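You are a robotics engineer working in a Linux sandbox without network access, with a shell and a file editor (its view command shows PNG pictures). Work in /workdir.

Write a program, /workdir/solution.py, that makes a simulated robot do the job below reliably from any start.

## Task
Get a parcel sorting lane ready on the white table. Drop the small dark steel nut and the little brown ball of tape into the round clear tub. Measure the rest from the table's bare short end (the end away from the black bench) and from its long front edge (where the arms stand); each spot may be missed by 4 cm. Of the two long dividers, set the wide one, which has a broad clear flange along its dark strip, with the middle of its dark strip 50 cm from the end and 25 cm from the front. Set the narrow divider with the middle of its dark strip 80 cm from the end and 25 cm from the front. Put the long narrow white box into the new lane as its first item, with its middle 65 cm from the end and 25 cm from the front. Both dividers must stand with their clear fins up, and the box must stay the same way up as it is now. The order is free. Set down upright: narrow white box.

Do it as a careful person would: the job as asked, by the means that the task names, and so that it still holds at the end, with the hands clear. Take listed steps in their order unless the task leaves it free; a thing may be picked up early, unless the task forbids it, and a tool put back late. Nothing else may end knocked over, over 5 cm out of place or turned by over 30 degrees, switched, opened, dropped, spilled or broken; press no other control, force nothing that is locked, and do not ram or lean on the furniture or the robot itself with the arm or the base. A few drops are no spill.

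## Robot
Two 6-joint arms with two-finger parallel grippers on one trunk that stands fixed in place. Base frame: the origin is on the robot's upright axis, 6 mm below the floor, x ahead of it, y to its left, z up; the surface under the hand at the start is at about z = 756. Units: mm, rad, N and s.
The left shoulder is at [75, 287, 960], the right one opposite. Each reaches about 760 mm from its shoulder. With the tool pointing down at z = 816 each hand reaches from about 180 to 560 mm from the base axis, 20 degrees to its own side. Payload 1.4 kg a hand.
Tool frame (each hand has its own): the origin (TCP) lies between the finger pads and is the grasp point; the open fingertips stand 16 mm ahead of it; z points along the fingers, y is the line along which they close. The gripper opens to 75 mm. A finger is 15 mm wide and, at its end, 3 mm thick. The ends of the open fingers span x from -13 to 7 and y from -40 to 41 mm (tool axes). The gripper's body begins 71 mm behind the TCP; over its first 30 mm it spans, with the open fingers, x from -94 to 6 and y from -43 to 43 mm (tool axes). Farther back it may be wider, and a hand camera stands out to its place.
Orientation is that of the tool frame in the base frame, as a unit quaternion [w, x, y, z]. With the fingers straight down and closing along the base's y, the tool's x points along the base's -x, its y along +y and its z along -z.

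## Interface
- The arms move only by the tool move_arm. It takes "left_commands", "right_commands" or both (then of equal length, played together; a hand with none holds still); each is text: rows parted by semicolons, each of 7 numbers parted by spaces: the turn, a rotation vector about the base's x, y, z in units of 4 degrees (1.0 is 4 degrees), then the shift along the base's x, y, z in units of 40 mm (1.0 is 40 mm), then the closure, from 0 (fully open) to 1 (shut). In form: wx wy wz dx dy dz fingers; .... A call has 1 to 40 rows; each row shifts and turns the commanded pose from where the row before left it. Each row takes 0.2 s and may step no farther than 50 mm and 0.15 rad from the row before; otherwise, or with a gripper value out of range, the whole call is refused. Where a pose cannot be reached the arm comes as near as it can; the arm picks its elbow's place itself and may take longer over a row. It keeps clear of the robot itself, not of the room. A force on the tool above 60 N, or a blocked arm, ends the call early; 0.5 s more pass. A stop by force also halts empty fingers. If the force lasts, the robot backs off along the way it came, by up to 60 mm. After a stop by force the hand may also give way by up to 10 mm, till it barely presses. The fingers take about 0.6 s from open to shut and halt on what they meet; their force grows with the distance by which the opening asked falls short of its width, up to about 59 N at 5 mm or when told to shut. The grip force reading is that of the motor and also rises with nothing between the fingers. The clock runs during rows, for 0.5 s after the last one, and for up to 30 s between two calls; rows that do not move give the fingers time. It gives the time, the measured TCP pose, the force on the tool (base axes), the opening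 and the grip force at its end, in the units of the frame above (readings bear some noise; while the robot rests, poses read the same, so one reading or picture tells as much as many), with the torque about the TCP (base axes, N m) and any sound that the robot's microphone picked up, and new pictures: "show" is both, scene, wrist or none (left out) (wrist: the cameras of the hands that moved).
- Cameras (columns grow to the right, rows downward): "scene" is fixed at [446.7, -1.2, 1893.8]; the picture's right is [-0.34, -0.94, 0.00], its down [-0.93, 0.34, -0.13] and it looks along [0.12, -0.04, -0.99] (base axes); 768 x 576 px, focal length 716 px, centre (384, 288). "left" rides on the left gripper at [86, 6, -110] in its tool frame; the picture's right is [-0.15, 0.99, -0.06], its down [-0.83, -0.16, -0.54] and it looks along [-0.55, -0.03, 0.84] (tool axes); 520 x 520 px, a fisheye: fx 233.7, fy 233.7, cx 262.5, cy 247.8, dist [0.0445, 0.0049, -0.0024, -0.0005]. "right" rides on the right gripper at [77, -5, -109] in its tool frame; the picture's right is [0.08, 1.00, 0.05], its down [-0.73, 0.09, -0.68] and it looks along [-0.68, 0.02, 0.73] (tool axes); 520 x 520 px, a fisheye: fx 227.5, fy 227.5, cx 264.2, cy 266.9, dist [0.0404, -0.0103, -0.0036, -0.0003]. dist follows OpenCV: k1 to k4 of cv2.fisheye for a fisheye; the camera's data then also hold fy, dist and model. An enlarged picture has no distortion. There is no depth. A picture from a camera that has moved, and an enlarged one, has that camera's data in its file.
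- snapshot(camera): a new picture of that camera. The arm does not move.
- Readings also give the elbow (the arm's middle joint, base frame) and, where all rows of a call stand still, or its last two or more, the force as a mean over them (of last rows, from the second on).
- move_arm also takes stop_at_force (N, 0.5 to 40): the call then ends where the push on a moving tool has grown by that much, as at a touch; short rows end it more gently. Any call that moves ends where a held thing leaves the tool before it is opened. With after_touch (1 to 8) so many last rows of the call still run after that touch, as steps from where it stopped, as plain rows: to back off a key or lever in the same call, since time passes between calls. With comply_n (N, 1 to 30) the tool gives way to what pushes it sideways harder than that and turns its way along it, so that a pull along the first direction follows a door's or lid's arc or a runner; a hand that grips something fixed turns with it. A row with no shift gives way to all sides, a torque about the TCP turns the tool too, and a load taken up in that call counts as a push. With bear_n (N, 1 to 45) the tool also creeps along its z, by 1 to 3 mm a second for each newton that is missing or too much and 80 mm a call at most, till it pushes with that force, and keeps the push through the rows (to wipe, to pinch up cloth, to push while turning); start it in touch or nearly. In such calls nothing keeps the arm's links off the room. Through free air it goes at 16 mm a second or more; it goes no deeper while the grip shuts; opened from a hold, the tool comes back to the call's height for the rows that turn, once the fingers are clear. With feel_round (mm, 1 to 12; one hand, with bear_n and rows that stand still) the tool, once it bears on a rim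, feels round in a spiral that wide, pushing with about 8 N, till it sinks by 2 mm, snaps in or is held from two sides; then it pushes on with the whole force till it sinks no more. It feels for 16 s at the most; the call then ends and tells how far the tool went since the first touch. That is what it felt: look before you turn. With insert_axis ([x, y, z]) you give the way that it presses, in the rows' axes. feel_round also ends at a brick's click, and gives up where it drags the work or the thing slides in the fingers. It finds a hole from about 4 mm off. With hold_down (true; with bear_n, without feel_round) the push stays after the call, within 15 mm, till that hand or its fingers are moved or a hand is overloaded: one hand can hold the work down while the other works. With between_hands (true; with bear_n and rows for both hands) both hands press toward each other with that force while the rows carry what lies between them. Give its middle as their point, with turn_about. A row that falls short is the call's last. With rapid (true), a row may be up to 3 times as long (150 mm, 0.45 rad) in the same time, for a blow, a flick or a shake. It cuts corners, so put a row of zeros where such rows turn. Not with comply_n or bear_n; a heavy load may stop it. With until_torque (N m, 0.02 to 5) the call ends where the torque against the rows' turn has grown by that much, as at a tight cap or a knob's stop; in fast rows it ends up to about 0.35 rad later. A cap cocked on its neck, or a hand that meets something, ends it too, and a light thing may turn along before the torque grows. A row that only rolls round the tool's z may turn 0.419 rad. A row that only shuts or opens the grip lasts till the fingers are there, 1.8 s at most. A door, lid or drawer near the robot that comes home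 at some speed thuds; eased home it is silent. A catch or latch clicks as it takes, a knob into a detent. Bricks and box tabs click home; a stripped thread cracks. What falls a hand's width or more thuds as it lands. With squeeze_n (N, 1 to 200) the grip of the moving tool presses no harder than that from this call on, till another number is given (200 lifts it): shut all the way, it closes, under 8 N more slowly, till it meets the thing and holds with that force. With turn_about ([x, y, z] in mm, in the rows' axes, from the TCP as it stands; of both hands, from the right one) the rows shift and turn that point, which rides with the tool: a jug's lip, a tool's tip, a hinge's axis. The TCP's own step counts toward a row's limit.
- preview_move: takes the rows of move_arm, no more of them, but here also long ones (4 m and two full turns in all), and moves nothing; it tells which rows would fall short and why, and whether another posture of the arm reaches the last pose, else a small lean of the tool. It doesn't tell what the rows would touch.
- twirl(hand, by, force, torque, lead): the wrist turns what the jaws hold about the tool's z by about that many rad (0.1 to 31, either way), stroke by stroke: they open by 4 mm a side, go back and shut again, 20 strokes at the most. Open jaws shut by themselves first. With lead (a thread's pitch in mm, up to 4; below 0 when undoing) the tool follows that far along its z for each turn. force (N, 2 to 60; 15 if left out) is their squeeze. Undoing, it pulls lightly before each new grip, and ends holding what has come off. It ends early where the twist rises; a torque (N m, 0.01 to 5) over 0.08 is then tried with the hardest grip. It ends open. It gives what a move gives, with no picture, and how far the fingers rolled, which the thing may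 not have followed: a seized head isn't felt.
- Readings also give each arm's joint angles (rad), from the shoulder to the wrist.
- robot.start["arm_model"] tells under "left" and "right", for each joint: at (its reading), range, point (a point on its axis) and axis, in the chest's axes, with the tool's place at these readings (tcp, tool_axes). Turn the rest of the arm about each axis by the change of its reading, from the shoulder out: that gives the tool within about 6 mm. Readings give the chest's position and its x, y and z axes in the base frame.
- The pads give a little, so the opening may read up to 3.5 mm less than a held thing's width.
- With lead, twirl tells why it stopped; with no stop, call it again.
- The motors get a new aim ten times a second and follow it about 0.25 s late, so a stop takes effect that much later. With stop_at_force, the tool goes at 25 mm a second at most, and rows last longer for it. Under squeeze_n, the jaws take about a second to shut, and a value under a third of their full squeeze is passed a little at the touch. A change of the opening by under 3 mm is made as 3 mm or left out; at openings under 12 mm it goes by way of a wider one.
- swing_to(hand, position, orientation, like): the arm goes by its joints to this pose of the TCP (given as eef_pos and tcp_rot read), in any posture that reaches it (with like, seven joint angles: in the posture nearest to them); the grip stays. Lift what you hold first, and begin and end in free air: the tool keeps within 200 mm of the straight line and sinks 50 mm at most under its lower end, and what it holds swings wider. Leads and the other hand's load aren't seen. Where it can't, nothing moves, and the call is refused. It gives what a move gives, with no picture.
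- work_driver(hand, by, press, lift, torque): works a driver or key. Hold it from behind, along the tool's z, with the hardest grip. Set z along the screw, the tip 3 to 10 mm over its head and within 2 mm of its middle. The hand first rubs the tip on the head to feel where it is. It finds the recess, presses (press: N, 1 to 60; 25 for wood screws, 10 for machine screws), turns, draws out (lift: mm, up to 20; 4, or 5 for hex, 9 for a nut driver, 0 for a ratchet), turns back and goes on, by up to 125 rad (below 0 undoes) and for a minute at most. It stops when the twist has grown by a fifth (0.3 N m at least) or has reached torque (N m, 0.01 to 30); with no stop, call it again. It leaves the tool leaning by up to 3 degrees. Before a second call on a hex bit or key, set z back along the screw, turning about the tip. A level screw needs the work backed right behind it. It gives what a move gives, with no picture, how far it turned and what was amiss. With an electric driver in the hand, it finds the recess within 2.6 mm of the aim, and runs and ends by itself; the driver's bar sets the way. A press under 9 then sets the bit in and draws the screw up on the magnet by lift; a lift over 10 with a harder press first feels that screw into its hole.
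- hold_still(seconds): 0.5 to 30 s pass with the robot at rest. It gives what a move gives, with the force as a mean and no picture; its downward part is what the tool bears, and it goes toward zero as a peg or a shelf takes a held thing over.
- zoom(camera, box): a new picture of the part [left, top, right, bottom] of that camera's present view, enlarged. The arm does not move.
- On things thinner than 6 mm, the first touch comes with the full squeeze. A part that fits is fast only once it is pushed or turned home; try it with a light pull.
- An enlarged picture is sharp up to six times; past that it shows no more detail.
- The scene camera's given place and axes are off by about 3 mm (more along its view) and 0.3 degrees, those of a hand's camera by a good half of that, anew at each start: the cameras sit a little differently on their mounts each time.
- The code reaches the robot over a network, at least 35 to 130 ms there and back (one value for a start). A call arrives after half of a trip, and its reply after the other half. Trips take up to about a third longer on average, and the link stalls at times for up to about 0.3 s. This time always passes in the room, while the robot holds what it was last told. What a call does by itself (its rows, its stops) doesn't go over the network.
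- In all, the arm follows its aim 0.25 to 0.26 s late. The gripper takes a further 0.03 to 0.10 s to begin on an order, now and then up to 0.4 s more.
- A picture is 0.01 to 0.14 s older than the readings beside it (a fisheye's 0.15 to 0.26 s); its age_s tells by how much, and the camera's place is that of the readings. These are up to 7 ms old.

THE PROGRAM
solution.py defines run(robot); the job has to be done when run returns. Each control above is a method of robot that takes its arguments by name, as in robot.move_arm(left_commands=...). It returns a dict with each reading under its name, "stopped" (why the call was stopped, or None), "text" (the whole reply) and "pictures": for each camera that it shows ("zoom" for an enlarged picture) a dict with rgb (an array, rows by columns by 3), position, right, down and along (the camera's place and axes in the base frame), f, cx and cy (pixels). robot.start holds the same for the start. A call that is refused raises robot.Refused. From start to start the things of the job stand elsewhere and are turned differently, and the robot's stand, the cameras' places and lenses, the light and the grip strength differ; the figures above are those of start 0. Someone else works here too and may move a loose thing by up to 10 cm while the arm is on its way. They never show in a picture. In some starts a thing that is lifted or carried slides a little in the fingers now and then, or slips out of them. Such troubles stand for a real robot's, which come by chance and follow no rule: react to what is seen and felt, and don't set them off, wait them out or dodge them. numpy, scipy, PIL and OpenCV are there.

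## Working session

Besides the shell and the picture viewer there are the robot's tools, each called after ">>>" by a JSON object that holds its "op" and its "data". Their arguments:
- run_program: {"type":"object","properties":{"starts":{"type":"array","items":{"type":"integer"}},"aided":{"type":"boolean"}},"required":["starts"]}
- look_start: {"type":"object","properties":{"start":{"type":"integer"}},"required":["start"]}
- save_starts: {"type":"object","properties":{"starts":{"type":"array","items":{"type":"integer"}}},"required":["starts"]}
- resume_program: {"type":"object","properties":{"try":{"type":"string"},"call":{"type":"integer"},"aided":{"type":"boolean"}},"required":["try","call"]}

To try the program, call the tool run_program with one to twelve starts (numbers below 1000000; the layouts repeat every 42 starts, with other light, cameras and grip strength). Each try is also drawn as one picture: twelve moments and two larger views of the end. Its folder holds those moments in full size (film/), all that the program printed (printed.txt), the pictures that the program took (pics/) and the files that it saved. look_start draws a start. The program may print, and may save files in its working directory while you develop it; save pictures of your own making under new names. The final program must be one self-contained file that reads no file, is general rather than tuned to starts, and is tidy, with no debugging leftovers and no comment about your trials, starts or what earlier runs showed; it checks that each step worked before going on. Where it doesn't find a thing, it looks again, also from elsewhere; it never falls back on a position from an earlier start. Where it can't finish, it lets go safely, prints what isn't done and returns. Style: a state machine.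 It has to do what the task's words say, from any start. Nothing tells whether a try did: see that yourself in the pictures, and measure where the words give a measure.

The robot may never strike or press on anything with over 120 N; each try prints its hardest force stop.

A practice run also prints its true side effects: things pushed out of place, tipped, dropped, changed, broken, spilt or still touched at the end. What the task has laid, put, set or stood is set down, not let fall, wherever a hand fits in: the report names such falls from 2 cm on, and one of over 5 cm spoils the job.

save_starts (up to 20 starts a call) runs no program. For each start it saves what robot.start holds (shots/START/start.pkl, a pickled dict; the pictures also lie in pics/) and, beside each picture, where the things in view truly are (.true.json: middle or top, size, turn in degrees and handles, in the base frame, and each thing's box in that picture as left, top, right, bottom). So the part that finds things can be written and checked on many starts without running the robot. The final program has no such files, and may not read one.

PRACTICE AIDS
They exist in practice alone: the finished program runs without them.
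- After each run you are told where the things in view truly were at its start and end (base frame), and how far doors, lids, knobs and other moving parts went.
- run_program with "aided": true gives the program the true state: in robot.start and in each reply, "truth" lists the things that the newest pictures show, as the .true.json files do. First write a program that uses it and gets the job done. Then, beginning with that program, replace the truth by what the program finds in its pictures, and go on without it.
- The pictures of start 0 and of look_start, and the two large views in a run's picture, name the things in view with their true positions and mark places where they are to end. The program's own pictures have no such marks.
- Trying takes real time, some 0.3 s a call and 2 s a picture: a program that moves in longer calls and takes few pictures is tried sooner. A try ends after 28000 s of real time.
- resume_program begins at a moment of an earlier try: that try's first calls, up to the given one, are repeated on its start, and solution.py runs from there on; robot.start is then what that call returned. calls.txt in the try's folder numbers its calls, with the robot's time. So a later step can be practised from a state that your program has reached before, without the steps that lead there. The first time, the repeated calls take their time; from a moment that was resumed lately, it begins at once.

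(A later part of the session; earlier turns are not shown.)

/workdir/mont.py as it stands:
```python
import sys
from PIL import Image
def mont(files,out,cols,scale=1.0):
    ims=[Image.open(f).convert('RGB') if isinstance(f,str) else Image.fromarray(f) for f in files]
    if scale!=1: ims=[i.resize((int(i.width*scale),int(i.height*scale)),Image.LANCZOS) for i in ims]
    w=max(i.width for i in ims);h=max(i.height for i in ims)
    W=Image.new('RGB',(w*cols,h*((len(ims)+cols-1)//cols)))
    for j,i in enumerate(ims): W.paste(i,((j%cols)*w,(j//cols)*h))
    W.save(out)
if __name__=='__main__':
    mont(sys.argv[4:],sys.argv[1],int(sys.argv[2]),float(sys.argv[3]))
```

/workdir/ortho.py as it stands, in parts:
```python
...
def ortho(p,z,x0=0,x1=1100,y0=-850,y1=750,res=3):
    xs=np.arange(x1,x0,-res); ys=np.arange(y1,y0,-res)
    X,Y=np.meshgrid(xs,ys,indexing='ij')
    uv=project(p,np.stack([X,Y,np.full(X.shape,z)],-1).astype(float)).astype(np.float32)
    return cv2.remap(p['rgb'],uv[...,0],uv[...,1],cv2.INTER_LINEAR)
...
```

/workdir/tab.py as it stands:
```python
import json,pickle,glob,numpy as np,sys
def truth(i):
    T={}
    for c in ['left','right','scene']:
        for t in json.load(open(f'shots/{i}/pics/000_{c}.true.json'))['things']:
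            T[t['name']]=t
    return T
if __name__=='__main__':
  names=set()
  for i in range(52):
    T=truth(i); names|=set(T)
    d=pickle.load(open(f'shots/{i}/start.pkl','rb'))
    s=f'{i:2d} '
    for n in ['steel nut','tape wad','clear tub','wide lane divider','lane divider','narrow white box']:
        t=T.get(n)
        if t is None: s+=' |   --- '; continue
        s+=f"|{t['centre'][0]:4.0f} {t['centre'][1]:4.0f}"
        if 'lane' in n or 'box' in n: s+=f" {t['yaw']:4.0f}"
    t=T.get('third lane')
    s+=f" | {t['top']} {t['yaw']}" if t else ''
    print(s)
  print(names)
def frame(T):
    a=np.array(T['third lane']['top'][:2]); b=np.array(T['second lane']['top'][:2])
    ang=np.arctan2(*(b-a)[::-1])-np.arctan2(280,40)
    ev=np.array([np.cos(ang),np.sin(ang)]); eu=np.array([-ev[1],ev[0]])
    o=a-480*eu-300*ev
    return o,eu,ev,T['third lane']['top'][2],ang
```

```bash
cd /workdir; cat runs/007_start40/printed.txt | sed 's/  */ /g' | cut -c1-170
```

```text
 TRUE clear tub [598.0, -275.0, 790.0] 158.0 0 [754.0, 827.0]
 t=3.4 r cmd=[ 200. -520. 1000.] err=[-1. 2.4 -0.3] rot=[-0.1 0.2 0.1] F=[-2. 3.6 -2.4] mF=None w=75.0 ff=0.0 
 t=4.8 l cmd=[350. 200. 954.] err=[ 0.4 -0.2 3.3] rot=[-0.1 -0.6 0. ] F=[-0.6 -1. 2.5] mF=None w=75.0 ff=0.1 
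 TRUE lane divider [451.0, 244.0, 777.0] -93.0 0 [754.0, 801.0]
 t=6.5 l cmd=[449.6 218. 854. ] err=[ 0.7 -2.3 5.3] rot=[-0.6 -0.4 -0.2] F=[-3.6 0.4 0.1] mF=None w=52.9 ff=0.1 
 t=9.1 l cmd=[449.6 218. 759. ] err=[ 2.1 -2.4 13.1] rot=[-0.5 -0.4 -0.2] F=[-1.4 0.7 5. ] mF=None w=52.9 ff=0.1 
 t=9.9 l cmd=[449.6 218. 782.1] err=[-5.6 -0.7 -8.3] rot=[-0.2 1.4 -0.2] F=[ 0.3 0.2 -4.5] mF=None w=52.9 ff=0.1 
lane divider 0 t=11.5 l cmd=[449.6 218. 782.1] err=[-3.3 -0.6 -4.6] rot=[-0.1 0.8 -0.1] F=[-1.5 -0.1 0.3] mF=[-0.26, -0.43, -1.09] w=2.5 ff=53.2 
 TRUE lane divider [451.0, 243.0, 777.0] -94.0 0 [754.0, 801.0]
 t=14.1 l cmd=[449.6 218. 817.1] err=[ -8.1 0.7 -11. ] rot=[ 0.2 1.9 -0.1] F=[ 0.1 -0.8 -4. ] mF=[-0.55, -0.19, -4.14] w=2.5 ff=53.2 
 TRUE lane divider [447.0, 245.0, 806.0] -94.0 1 [778.0, 833.0]
 t=17.0 l cmd=[449.6 218. 817.1] err=[ -8.1 0.8 -11. ] rot=[ 0.2 1.9 -0.1] F=[ 0.1 -0.5 -3.2] mF=[0.01, -0.57, -3.76] w=2.5 ff=53.1 
 TRUE lane divider [447.0, 245.0, 806.0] -94.0 1 [778.0, 833.0]
 t=19.4 l cmd=[449.6 218. 772.1] err=[-1.8 -0.7 5.5] rot=[-0.2 0.5 -0. ] F=[-1.5 0. 2. ] mF=None w=2.5 ff=53.2 
 t=20.4 l cmd=[449.6 218. 772.1] err=[ 2.1 -1.3 5. ] rot=[-0.4 -0.5 -0.1] F=[0.1 0.4 1.6] mF=[0.18, -0.38, 1.96] w=52.1 ff=0.1 
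 t=21.6 l cmd=[449.6 218. 854. ] err=[-1.5 -0. -5.8] rot=[-0.1 0.6 -0.1] F=[-1.2 -0.2 -2.6] mF=None w=52.1 ff=0.1 
 t=23.2 l cmd=[350. 200. 954.] err=[ 3.5 0. -0.3] rot=[-0.5 -0.3 -0.3] F=[4.5 0.2 0.9] mF=None w=52.1 ff=0.0 
 TRUE lane divider [453.0, 243.0, 777.0] -94.0 0 [754.0, 801.0]
 t=24.6 l cmd=[401.3 220.6 854. ] err=[ 1.5 -0.5 4.6] rot=[-0.1 -0.7 0. ] F=[-1.5 -0.6 1.4] mF=None w=52.1 ff=0.0 
 t=27.3 l cmd=[401.3 220.6 759. ] err=[ 2.8 0. 12.6] rot=[-0.1 -0.7 0. ] F=[-2.6 0.6 9.1] mF=None w=52.1 ff=0.1 
 t=28.2 l cmd=[401.3 220.6 781.6] err=[-5.3 1.3 -6.4] rot=[ 0.3 1.2 -0. ] F=[ 2. -0.2 -3.7] mF=None w=52.1 ff=0.0 
lane divider 50 t=29.8 l cmd=[401.3 220.6 781.6] err=[-4.2 0.8 -4.7] rot=[ 0.1 1. -0.1] F=[-0.1 -0.9 0.6] mF=[-0.01, -0.39, -0.79] w=2.5 ff=53.1 
 TRUE lane divider [453.0, 243.0, 777.0] -95.0 0 [754.0, 801.0]
 t=32.4 l cmd=[401.3 220.6 816.6] err=[-8.8 2.1 -8.9] rot=[0.3 2.1 0.1] F=[-0.3 0. -3.5] mF=[-0.65, -0.42, -3.88] w=2.5 ff=53.2 
 TRUE lane divider [448.0, 244.0, 807.0] -95.0 1 [779.0, 835.0]
 t=35.2 l cmd=[401.3 220.6 816.6] err=[-8.8 2.1 -8.9] rot=[0.3 2.1 0.1] F=[ 0.3 -0.8 -4.1] mF=[-0.48, -0.37, -3.68] w=2.5 ff=52.7 
 TRUE lane divider [448.0, 244.0, 807.0] -95.0 1 [779.0, 835.0]
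 t=37.6 l cmd=[401.3 220.6 771.6] err=[-3. 0.5 4.6] rot=[ 0.1 1. -0.1] F=[-2. -0.2 3.3] mF=None w=2.5 ff=52.2 
 t=39.5 l cmd=[401.3 220.6 771.6] err=[-3.2 0.2 4.9] rot=[ 0.1 1. -0.1] F=[-0.4 -0.4 0.7] mF=[-0.36, -0.22, 0.23] w=52.4 ff=0.1 
 t=40.7 l cmd=[401.3 220.6 854. ] err=[-2.6 -0.5 -4.9] rot=[ 0.1 0.7 -0.2] F=[-0.7 0.3 -3.2] mF=None w=52.4 ff=0.0 
 t=42.1 l cmd=[350. 200. 954.] err=[-0.4 0.4 -5.6] rot=[-0.3 0.7 -0.2] F=[ 0.1 1.1 -3.2] mF=None w=52.4 ff=0.2 
 TRUE lane divider [454.0, 243.0, 777.0] -95.0 0 [754.0, 801.0]
 t=43.5 l cmd=[332.2 227.6 854. ] err=[ 1.7 -1.5 3.1] rot=[-0.1 -0.7 0.1] F=[-0.2 -0.7 3.5] mF=None w=52.4 ff=0.1 
 t=46.1 l cmd=[332.2 227.6 759. ] err=[ 1.7 0.1 12.5] rot=[ 0. -0.7 0. ] F=[-5.8 -0.5 15.1] mF=None w=52.1 ff=0.1 
 t=47.1 l cmd=[332.2 227.6 781.5] err=[-5.3 1.8 -4.8] rot=[ 0.5 0.8 -0. ] F=[ 0.1 -1.2 -4.8] mF=None w=52.4 ff=0.0 
lane divider 120 t=48.7 l cmd=[332.2 227.6 781.5] err=[-2.6 1.3 -2.4] rot=[0.3 0.6 0.2] F=[-1.5 -0.9 -1. ] mF=[-1.61, 0.02, -0.81] w=2.5 ff=53.5 
 TRUE lane divider [455.0, 242.0, 778.0] -96.0 0 [754.0, 802.0]
 t=51.3 l cmd=[332.2 227.6 816.5] err=[-12.4 3.3 -8.5] rot=[ 0.6 2.4 -0. ] F=[-0.8 -0.2 -4.1] mF=[-0.02, 0.41, -4.18] w=2.5 ff=53.3 
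 TRUE lane divider [445.0, 245.0, 802.0] -96.0 2 [771.0, 833.0]
 t=54.1 l cmd=[332.2 227.6 816.5] err=[-12.4 3.3 -8.5] rot=[ 0.6 2.4 -0. ] F=[-0.7 -0.5 -3.5] mF=[0.06, 0.07, -3.92] w=2.5 ff=52.6 
 TRUE lane divider [445.0, 244.0, 802.0] -96.0 2 [771.0, 833.0]
 t=56.5 l cmd=[332.2 227.6 771.5] err=[-2.5 1. 6.8] rot=[0.2 0.5 0. ] F=[-1. -0.3 6.9] mF=None w=2.5 ff=53.2 
 t=58.4 l cmd=[332.2 227.6 771.5] err=[-2.6 0.6 7.1] rot=[ 0.1 0.5 -0.1] F=[-0.5 0.1 -0.3] mF=[-0.12, 0.1, -0.03] w=52.1 ff=0.0 
 t=59.6 l cmd=[332.2 227.6 854. ] err=[-3.4 1.1 -4.9] rot=[ 0.1 0.5 -0.1] F=[-2.9 1.1 -3.1] mF=None w=52.1 ff=0.1 
 t=61.0 l cmd=[350. 200. 954.] err=[-2.4 2.1 -4.5] rot=[-0.3 0.3 -0.1] F=[-4.2 3.5 -3.9] mF=None w=52.1 ff=0.0 
 TRUE wide lane divider [441.0, 106.0, 777.0] -97.0 0 [754.0, 801.0]
 t=62.8 l cmd=[439.9 97.1 854. ] err=[-0.5 2.7 2.3] rot=[-0.2 0.5 -0.2] F=[-6.1 3.5 -0.2] mF=None w=52.1 ff=0.1 
 t=65.4 l cmd=[439.9 97.1 759. ] err=[ 3. -1.2 13.9] rot=[-0.5 -0.3 -0.3] F=[-0.9 2.1 7.9] mF=None w=52.1 ff=0.1 
 t=66.3 l cmd=[439.9 97.1 782.9] err=[-2.9 2.3 -8.3] rot=[ 0.2 1. -0.2] F=[ 1. 0.6 -2.6] mF=None w=52.1 ff=0.1 
wide lane divider 0 t=67.7 l cmd=[439.9 97.1 782.9] err=[-1.5 1.3 -4.5] rot=[-0.1 0.5 0. ] F=[-0.2 0.1 0.1] mF=[0.25, 0.01, -0.91] w=2.5 ff=53.2 
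 TRUE wide lane divider [441.0, 110.0, 777.0] -98.0 0 [754.0, 801.0]
 t=70.3 l cmd=[439.9 97.1 817.9] err=[ -6. 3.7 -14. ] rot=[0.6 2.1 0. ] F=[ 0.3 -0.3 -3.6] mF=[0.18, 0.33, -4.73] w=2.5 ff=53.2 
 TRUE wide lane divider [436.0, 113.0, 803.0] -98.0 2 [772.0, 833.0]
 t=73.1 l cmd=[439.9 97.1 817.9] err=[ -5.9 3.7 -14. ] rot=[0.6 2.1 0. ] F=[-0.3 0.3 -4.3] mF=[0.14, 0.26, -4.16] w=2.5 ff=53.1 
 TRUE wide lane divider [436.0, 113.0, 803.0] -98.0 2 [772.0, 833.0]
 t=75.5 l cmd=[439.9 97.1 772.9] err=[-1.6 1.1 5. ] rot=[-0.2 0.5 0. ] F=[ 0.2 -0.7 1.6] mF=None w=2.5 ff=52.7 
 t=76.7 l cmd=[439.9 97.1 772.9] err=[0.7 0.2 5.1] rot=[-0.2 -0.1 0.1] F=[0.2 0.4 2.3] mF=[0.01, 0.64, 2.01] w=52.6 ff=0.1 
 t=77.9 l cmd=[439.9 97.1 854. ] err=[-0.7 1.5 -7.3] rot=[0.2 0.8 0.1] F=[-0.8 0.3 -2. ] mF=None w=52.6 ff=0.1 
 t=79.7 l cmd=[350. 200. 954.] err=[ 1.5 -2.9 -1.4] rot=[ 0.3 -0.5 0.2] F=[ 3.3 -0.6 0. ] mF=None w=52.6 ff=0.0 
 TRUE wide lane divider [441.0, 110.0, 777.0] -98.0 0 [754.0, 801.0]
 t=81.4 l cmd=[390.2 108. 854. ] err=[-2.3 2.5 2.3] rot=[-0.3 0.3 -0. ] F=[-4.3 4.5 -1.2] mF=None w=52.6 ff=0.0 
 t=84.0 l cmd=[390.2 108. 759. ] err=[ 1.6 -0.7 13.7] rot=[-0.5 -0.3 -0.1] F=[-1.2 1.2 7.7] mF=None w=52.6 ff=0.0 
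 t=84.9 l cmd=[390.2 108. 782.7] err=[-5.3 3.9 -7.2] rot=[ 0.4 1.3 -0.1] F=[ 1. -0.5 -3.3] mF=None w=52.6 ff=0.1 
wide lane divider 50 t=86.3 l cmd=[390.2 108. 782.7] err=[-5.2 3.1 -6.3] rot=[ 0.3 1. -0.1] F=[ 1.9 -0.5 0.1] mF=[2.52, -0.92, -0.94] w=2.5 ff=52.2 
 TRUE wide lane divider [442.0, 114.0, 777.0] -99.0 0 [754.0, 801.0]
 t=88.9 l cmd=[390.2 108. 817.7] err=[-10. 5.6 -12. ] rot=[ 0.9 2.1 -0.1] F=[-0.5 1.2 -4.1] mF=[-0.25, 0.97, -4.41] w=2.5 ff=53.3 
 TRUE wide lane divider [437.0, 117.0, 805.0] -99.0 1 [777.0, 834.0]
 t=91.7 l cmd=[390.2 108. 817.7] err=[-10. 5.6 -12. ] rot=[ 0.9 2.1 -0.1] F=[ 1.1 1.1 -4.7] mF=[0.28, 0.85, -4.13] w=2.5 ff=52.9 
 TRUE wide lane divider [437.0, 117.0, 805.0] -99.0 2 [777.0, 834.0]
 t=94.1 l cmd=[390.2 108. 772.7] err=[-4. 2.1 3.3] rot=[ 0.3 1. -0.1] F=[ 1.7 -0.5 2.6] mF=None w=2.5 ff=53.4 
 t=95.6 l cmd=[390.2 108. 772.7] err=[-3.8 2.6 3.4] rot=[0.1 1. 0. ] F=[-0.4 0.1 0.3] mF=[-0.1, 0.14, -0.45] w=52.1 ff=0.2 
 t=96.8 l cmd=[390.2 108. 854. ] err=[-2. 2.1 -6.5] rot=[0.3 0.8 0. ] F=[-0.8 0.8 -2.6] mF=None w=52.1 ff=0.1 
 t=98.5 l cmd=[350. 200. 954.] err=[-3.6 -0.7 -4.8] rot=[0.4 0.8 0.1] F=[ 2.2 -1.5 -2.2] mF=None w=52.1 ff=0.0 
 TRUE wide lane divider [443.0, 113.0, 777.0] -99.0 0 [754.0, 801.0]
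 t=100.1 l cmd=[323.1 122.9 854. ] err=[0.7 1.2 4.7] rot=[-0.5 -0.3 -0. ] F=[-0.3 1.7 2.6] mF=None w=52.1 ff=0.1 
 t=102.7 l cmd=[323.1 122.9 759. ] err=[ 0.1 -0.3 13.7] rot=[-0.5 -0.2 -0. ] F=[-4. 2.9 13.3] mF=None w=52.1 ff=0.0 
 t=103.5 l cmd=[323.1 122.9 782.7] err=[-6.8 4.2 -6.9] rot=[ 0.7 1.4 -0.1] F=[ 1.2 1.2 -4.5] mF=None w=52.1 ff=0.0 
wide lane divider 120 t=105.1 l cmd=[323.1 122.9 782.7] err=[-4.3 2.1 -3.4] rot=[ 0. 0.9 -0.1] F=[ 1.4 1.1 -0.2] mF=[0.77, 0.16, -1.06] w=2.5 ff=53.1 
 TRUE wide lane divider [444.0, 115.0, 777.0] -100.0 0 [754.0, 801.0]
 t=107.8 l cmd=[323.1 122.9 817.7] err=[-11.3 7.2 -10.2] rot=[ 1.2 2.7 -0.1] F=[-0.4 1. -3.6] mF=[0.1, 0.95, -4.3] w=2.5 ff=53.1 
 TRUE wide lane divider [436.0, 120.0, 801.0] -100.0 2 [770.0, 833.0]
 t=110.6 l cmd=[323.1 122.9 817.7] err=[-11.3 7.2 -10.2] rot=[ 1.2 2.7 -0.1] F=[ 0.1 1.7 -4.5] mF=[0.11, 0.64, -4.22] w=2.5 ff=53.3 
 TRUE wide lane divider [436.0, 120.0, 801.0] -100.0 2 [769.0, 833.0]
 t=113.0 l cmd=[323.1 122.9 772.7] err=[-3.6 2. 5.8] rot=[-0.1 0.9 -0.1] F=[-0.8 1.5 5. ] mF=None w=2.5 ff=53.0 
 t=114.8 l cmd=[323.1 122.9 772.7] err=[-3.5 2.2 6.1] rot=[-0.1 1. 0. ] F=[ 0.5 -0.8 -0.1] mF=[0.22, -0.32, -0.01] w=52.1 ff=0.1 
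 t=116.0 l cmd=[323.1 122.9 854. ] err=[-1.6 0.9 -5.3] rot=[ 0.1 0.6 -0. ] F=[-0.1 0.7 -2.7] mF=None w=52.1 ff=0.0 
 t=118.0 l cmd=[350. 300. 954.] err=[-0.5 -0.3 -2.4] rot=[0.2 0.1 0.2] F=[-3.3 -1.5 -3.1] mF=None w=52.1 ff=0.1 
 TRUE narrow white box [566.0, 383.0, 795.0] -85.0 0 [754.0, 837.0]
 t=120.5 l cmd=[566. 383. 882.] err=[-1.3 -2.9 3.8] rot=[-0.2 -0.6 -0.6] F=[-12.7 -2.8 -2.5] mF=None w=75.0 ff=0.0 
 t=123.1 l cmd=[566. 383. 807.] err=[ 1.3 -1.9 7.2] rot=[-0.2 -0.7 -0.5] F=[ 1.9 -0.1 1.8] mF=None w=75.0 ff=0.0 
box 8 0 t=125.3 l cmd=[566. 383. 807.] err=[0.2 0.4 4.8] rot=[ 0. -0.7 -0.3] F=[-1.6 -0.3 1.5] mF=[-0.05, -0.31, 0.98] w=58.8 ff=8.9 
 TRUE narrow white box [566.0, 382.0, 795.0] -85.0 0 [754.0, 837.0]
 t=128.1 l cmd=[566. 383. 847.] err=[ -8.4 -1.1 -16.4] rot=[-0.4 2.3 -0.3] F=[-2.7 -0.9 -4.9] mF=[-4.39, -0.78, -4.68] w=58.8 ff=8.9 
 TRUE narrow white box [557.0, 381.0, 813.0] -85.0 2 [768.0, 858.0]
 t=130.5 l cmd=[566. 383. 805.] err=[-5.4 -0.6 7.3] rot=[-0.2 1.1 -0.3] F=[3.8 0.4 4.1] mF=None w=58.5 ff=8.8 
 t=132.4 l cmd=[566. 383. 805.] err=[-5.7 -1.1 7.7] rot=[-0.2 1.2 -0.4] F=[0. 0.3 0.4] mF=[-0.66, 0.04, -0.28] w=74.5 ff=0.0 
 t=133.6 l cmd=[566. 383. 887.] err=[ -3.8 -0.4 -12.2] rot=[-0.2 1.2 -0.3] F=[-1. -0.5 -2.5] mF=None w=74.5 ff=0.1 
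 t=136.0 l cmd=[350. 300. 954.] err=[4.9 0.6 0.1] rot=[-0.5 -0.5 -0.1] F=[3.5 0.8 1.8] mF=None w=74.5 ff=0.1 
 TRUE narrow white box [560.0, 381.0, 795.0] -85.0 0 [754.0, 837.0]
 t=138.0 l cmd=[530.1 378.4 882. ] err=[-0.9 0.1 1.4] rot=[ 0.3 -0.5 0.3] F=[-10.2 -1.8 -1.9] mF=None w=74.5 ff=0.0 
 t=140.7 l cmd=[530.1 378.4 807. ] err=[0.7 0.4 5.9] rot=[ 0.3 -0.5 0.3] F=[-5.8 -1.3 1.9] mF=None w=74.5 ff=0.1 
box 15 30 t=142.9 l cmd=[530.1 378.4 807. ] err=[1. 0.3 3.7] rot=[ 0.3 -0.6 0.1] F=[-1. 0. 1.3] mF=[-0.25, -0.15, 1.32] w=58.2 ff=9.1 
 TRUE narrow white box [560.0, 381.0, 795.0] -85.0 0 [754.0, 837.0]
 t=145.7 l cmd=[530.1 378.4 847. ] err=[-12.6 -1.4 -22.1] rot=[-0.4 3.7 0.3] F=[-0.2 -0.5 -4.7] mF=[0.03, -0.5, -5.46] w=57.7 ff=13.3 
 TRUE narrow white box [545.0, 378.0, 806.0] -86.0 3 [759.0, 853.0]
 t=148.2 l cmd=[530.1 378.4 805. ] err=[-6.1 -0.1 6.1] rot=[0.1 1.4 0.2] F=[2.3 0.4 3.4] mF=None w=57.7 ff=13.7 
 t=150.0 l cmd=[530.1 378.4 805. ] err=[-6.3 -0.7 6.5] rot=[0.1 1.4 0.2] F=[-0.7 0.1 0.5] mF=[-0.39, -0.09, 0.01] w=74.8 ff=0.1 
 t=151.2 l cmd=[530.1 378.4 887. ] err=[-4.4 -0.1 -5.7] rot=[0.1 1. 0. ] F=[-8.6 -2. -2.9] mF=None w=74.8 ff=0.0 
 t=153.2 l cmd=[350. 300. 954.] err=[ 3.1 1.1 -0.4] rot=[-0.4 -0.2 -0.2] F=[4.4 0.6 1.4] mF=None w=74.8 ff=0.1 
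 TRUE narrow white box [553.0, 379.0, 795.0] -86.0 0 [754.0, 837.0]
 t=155.0 l cmd=[493.1 374.8 882. ] err=[-0.7 -1.7 2.7] rot=[-0. -0.3 -0.1] F=[-8.8 -1.8 -1. ] mF=None w=74.8 ff=0.1 
 t=157.7 l cmd=[493.1 374.8 807. ] err=[2. 1. 4.8] rot=[ 0.1 -0.7 0.2] F=[0.1 0. 1.6] mF=None w=74.8 ff=0.0 
box 25 60 t=159.8 l cmd=[493.1 374.8 807. ] err=[0.4 0.6 1.7] rot=[ 0.1 -0.1 0.2] F=[-7.1 -2.7 0.5] mF=[-1.12, -0.46, 1.43] w=53.8 ff=19.5 
 TRUE narrow white box [553.0, 379.0, 795.0] -86.0 0 [754.0, 837.0]
 t=162.6 l cmd=[493.1 374.8 847. ] err=[-13.9 -1.6 -17.6] rot=[-0.4 3.7 0.1] F=[-0.8 -0.2 -4.8] mF=[-1.88, -0.53, -5.01] w=49.3 ff=21.6 
 TRUE narrow white box [536.0, 376.0, 807.0] -87.0 7 [754.0, 860.0]
 t=165.0 l cmd=[493.1 374.8 805. ] err=[0.7 0.5 5.6] rot=[-0. -0.4 0.1] F=[ 0.2 -0.3 1.3] mF=None w=49.3 ff=21.7 
 t=166.9 l cmd=[493.1 374.8 805. ] err=[ 0.7 -0.1 5.8] rot=[-0. -0.4 -0.1] F=[-0.7 0.5 0.3] mF=[-0.09, -0.09, -0.16] w=75.0 ff=0.0 
 t=168.1 l cmd=[493.1 374.8 887. ] err=[-1.9 -0.4 -7.5] rot=[-0.2 0.8 0. ] F=[-0.9 0. -1.5] mF=None w=75.0 ff=0.0 
```

```bash
cd /workdir; python3 -c "
from ortho import *
from mont import mont
print({tuple(pickle.load(open(f'shots/{i}/start.pkl','rb'))['chest position']) for i in range(52)})
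ims=[]
for z in [870,885,900,915]:
    A=[]
    for i in range(52):
        p=pickle.load(open(f'shots/{i}/start.pkl','rb'))['pictures']['scene']
        o=ortho(p,z,-200,300,-500,500,1.5).astype(float); o[o.sum(2)==0]=np.nan; A.append(o)
    m=np.clip(np.nan_to_num(np.nanmedian(A,0))*2,0,255).astype(np.uint8)
    for x in range(-200,300,100): cv2.line(m,(0,int((300-x)/1.5)),(15,int((300-x)/1.5)),(255,0,0))
    for y in range(-500,500,100): cv2.line(m,(int((500-y)/1.5),0),(int((500-y)/1.5),60),(255,0,0))
    ims.append(m)
mont(ims,'view/a.png',2)
" 2>/dev/null
```

```text
{(-0.0, -0.0, 960.2), (0.1, 0.2, 959.9), (0.1, -0.1, 959.9), (-0.0, -0.0, 959.8), (0.0, -0.0, 959.9), (-0.1, -0.0, 960.0), (-0.0, -0.2, 960.0), (0.1, -0.0, 960.2), (0.1, -0.0, 960.1), (-0.0, 0.1, 960.1), (-0.0, -0.2, 960.1), (0.2, 0.0, 960.2), (-0.2, 0.0, 959.8), (0.3, 0.0, 960.0), (-0.1, -0.0, 959.8), (-0.2, 0.1, 960.0), (-0.0, 0.1, 959.8), (0.1, 0.0, 959.9), (0.1, 0.1, 960.0), (0.0, -0.2, 959.8), (-0.1, -0.2, 960.0), (-0.1, -0.0, 959.7), (0.1, 0.1, 959.8), (0.2, 0.0, 959.7), (0.0, -0.1, 960.0), (-0.2, 0.2, 960.0), (-0.1, 0.1, 959.9), (-0.0, 0.2, 960.2), (0.0, -0.1, 960.1), (0.2, 0.1, 959.9), (0.0, -0.1, 960.2), (-0.1, -0.1, 960.0), (-0.1, -0.1, 960.1), (0.1, -0.1, 960.1), (-0.1, -0.1, 960.2), (0.0, -0.0, 960.0), (0.0, -0.1, 959.9), (0.0, 0.0, 960.1), (0.2, -0.1, 960.1), (-0.1, 0.2, 959.9)}
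```

View /workdir/view/a.png

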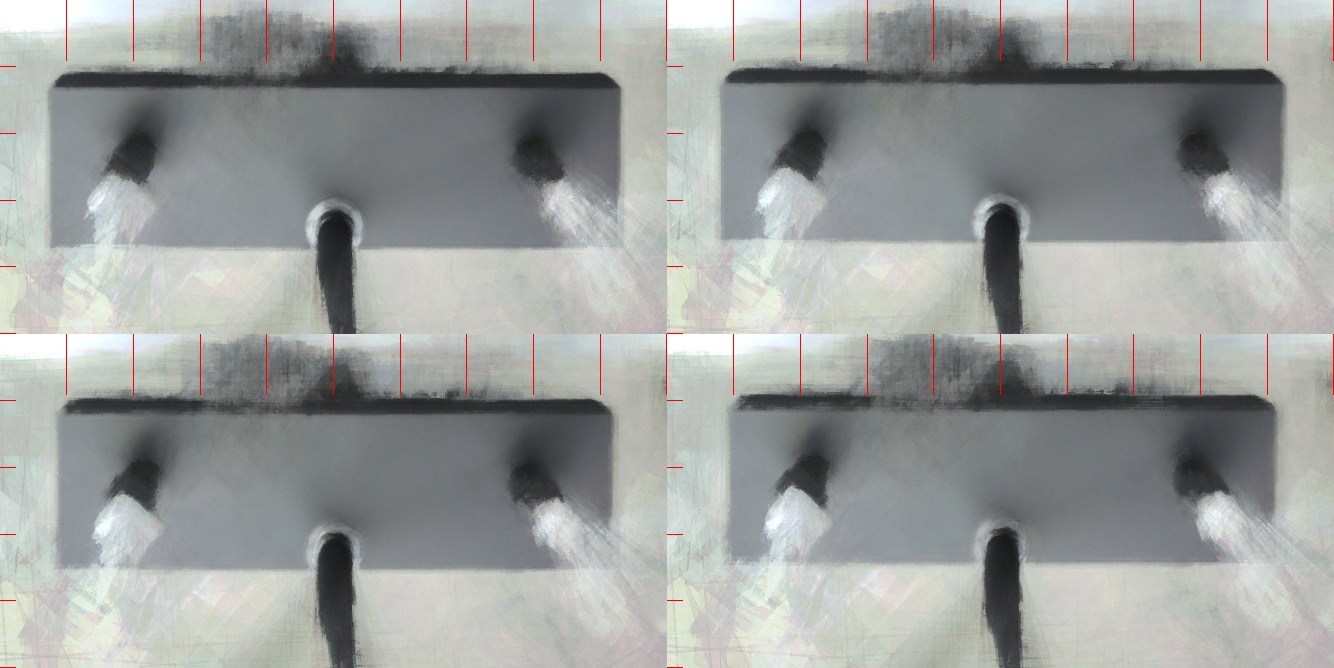

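```bash
cd /workdir; P=runs/007_start40/pics; ls $P/*left.png | xargs -n1 basename | tr '\n' ' '; python3 mont.py view/b.png 3 1 $P/002_left.png $P/004_left.png $P/034_left.png $P/063_left.png $P/064_left.png $P/066_left.png
```

```text
000_left.png 002_left.png 005_left.png 007_left.png 009_left.png 010_left.png 015_left.png 018_left.png 020_left.png 022_left.png 023_left.png 029_left.png 031_left.png 034_left.png 035_left.png 037_left.png 042_left.png 045_left.png 047_left.png 048_left.png 050_left.png 055_left.png 058_left.png 060_left.png 061_left.png 063_left.png 068_left.png 071_left.png 073_left.png 074_left.png 076_left.png 081_left.png 082_left.png 083_left.png 085_left.png 086_left.png 091_left.png 092_left.png 094_left.png 095_left.png 096_left.png 101_left.png 102_left.png 104_left.png 105_left.png 106_left.png Traceback (most recent call last):
  File "/workdir/mont.py", line 11, in <module>
    mont(sys.argv[4:],sys.argv[1],int(sys.argv[2]),float(sys.argv[3]))
    ~~~~^^^^^^^^^^^^^^^^^^^^^^^^^^^^^^^^^^^^^^^^^^^^^^^^^^^^^^^^^^^^^^
  File "/workdir/mont.py", line 4, in mont
    ims=[Image.open(f).convert('RGB') if isinstance(f,str) else Image.fromarray(f) for f in files]
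         ~~~~~~~~~~^^^
    fp = builtins.open(filename, "rb")
FileNotFoundError: [Errno 2] No such file or directory: 'runs/007_start40/pics/004_left.png'
```

View /workdir/view/b.png

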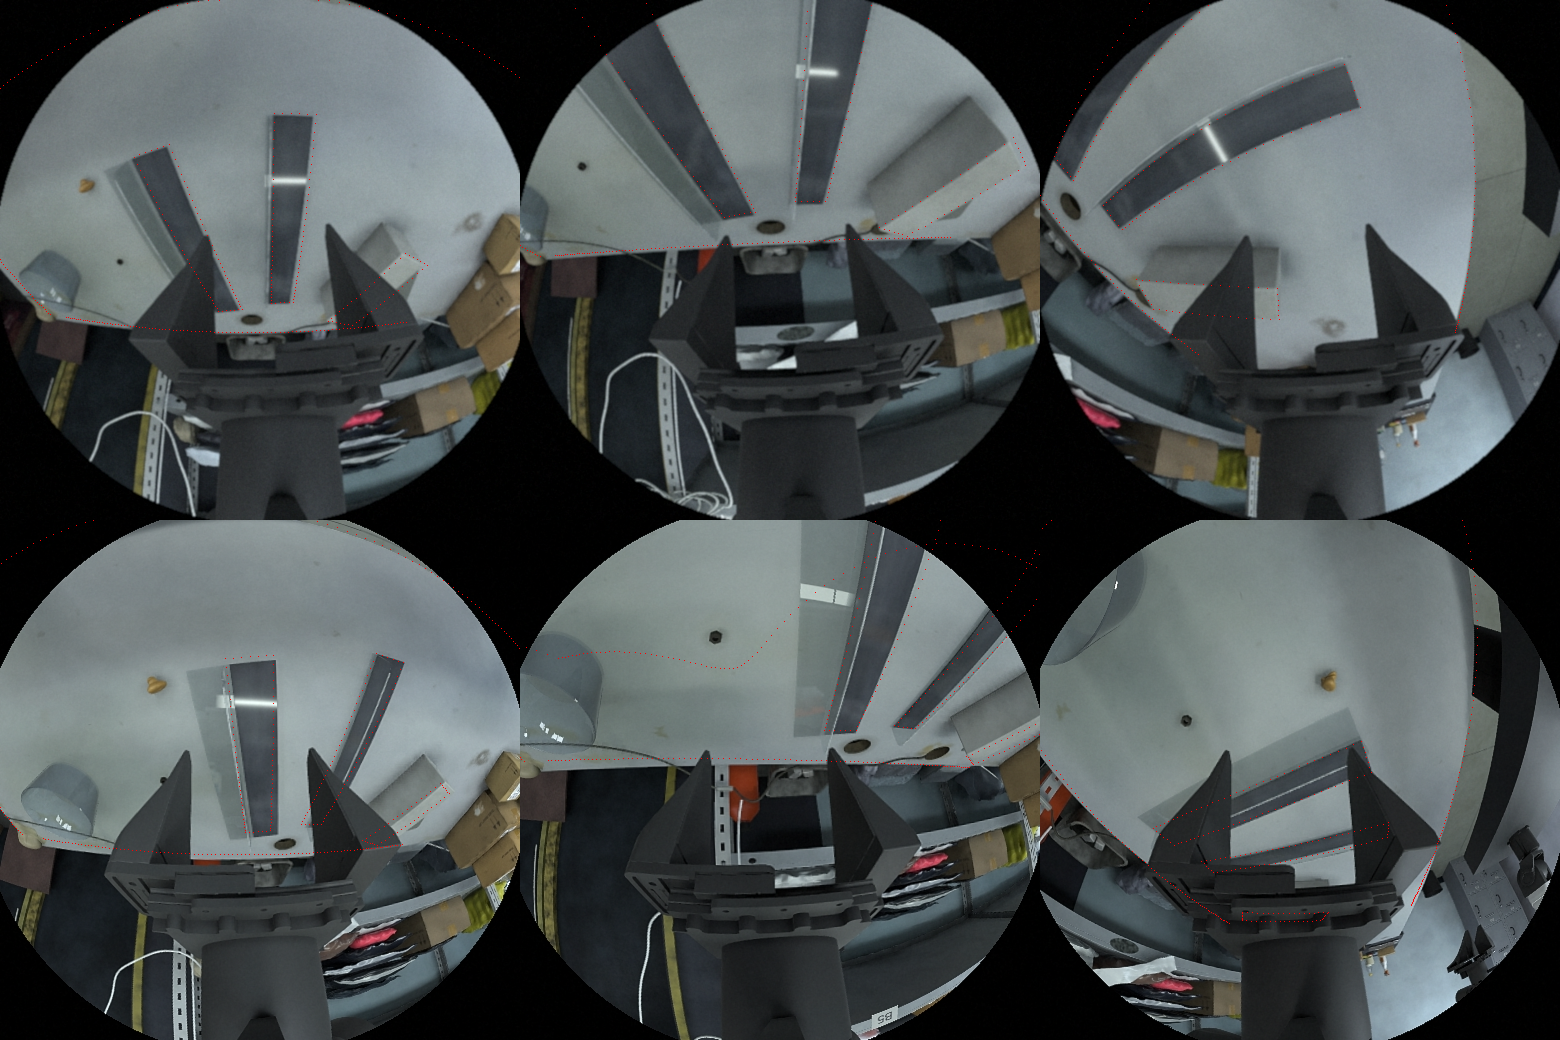

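```bash
cd /workdir; P=runs/007_start40/pics; python3 mont.py view/b.png 3 1 $P/005_left.png $P/009_left.png $P/045_left.png $P/081_left.png $P/082_left.png $P/083_left.png
```

```text
(no output)
```

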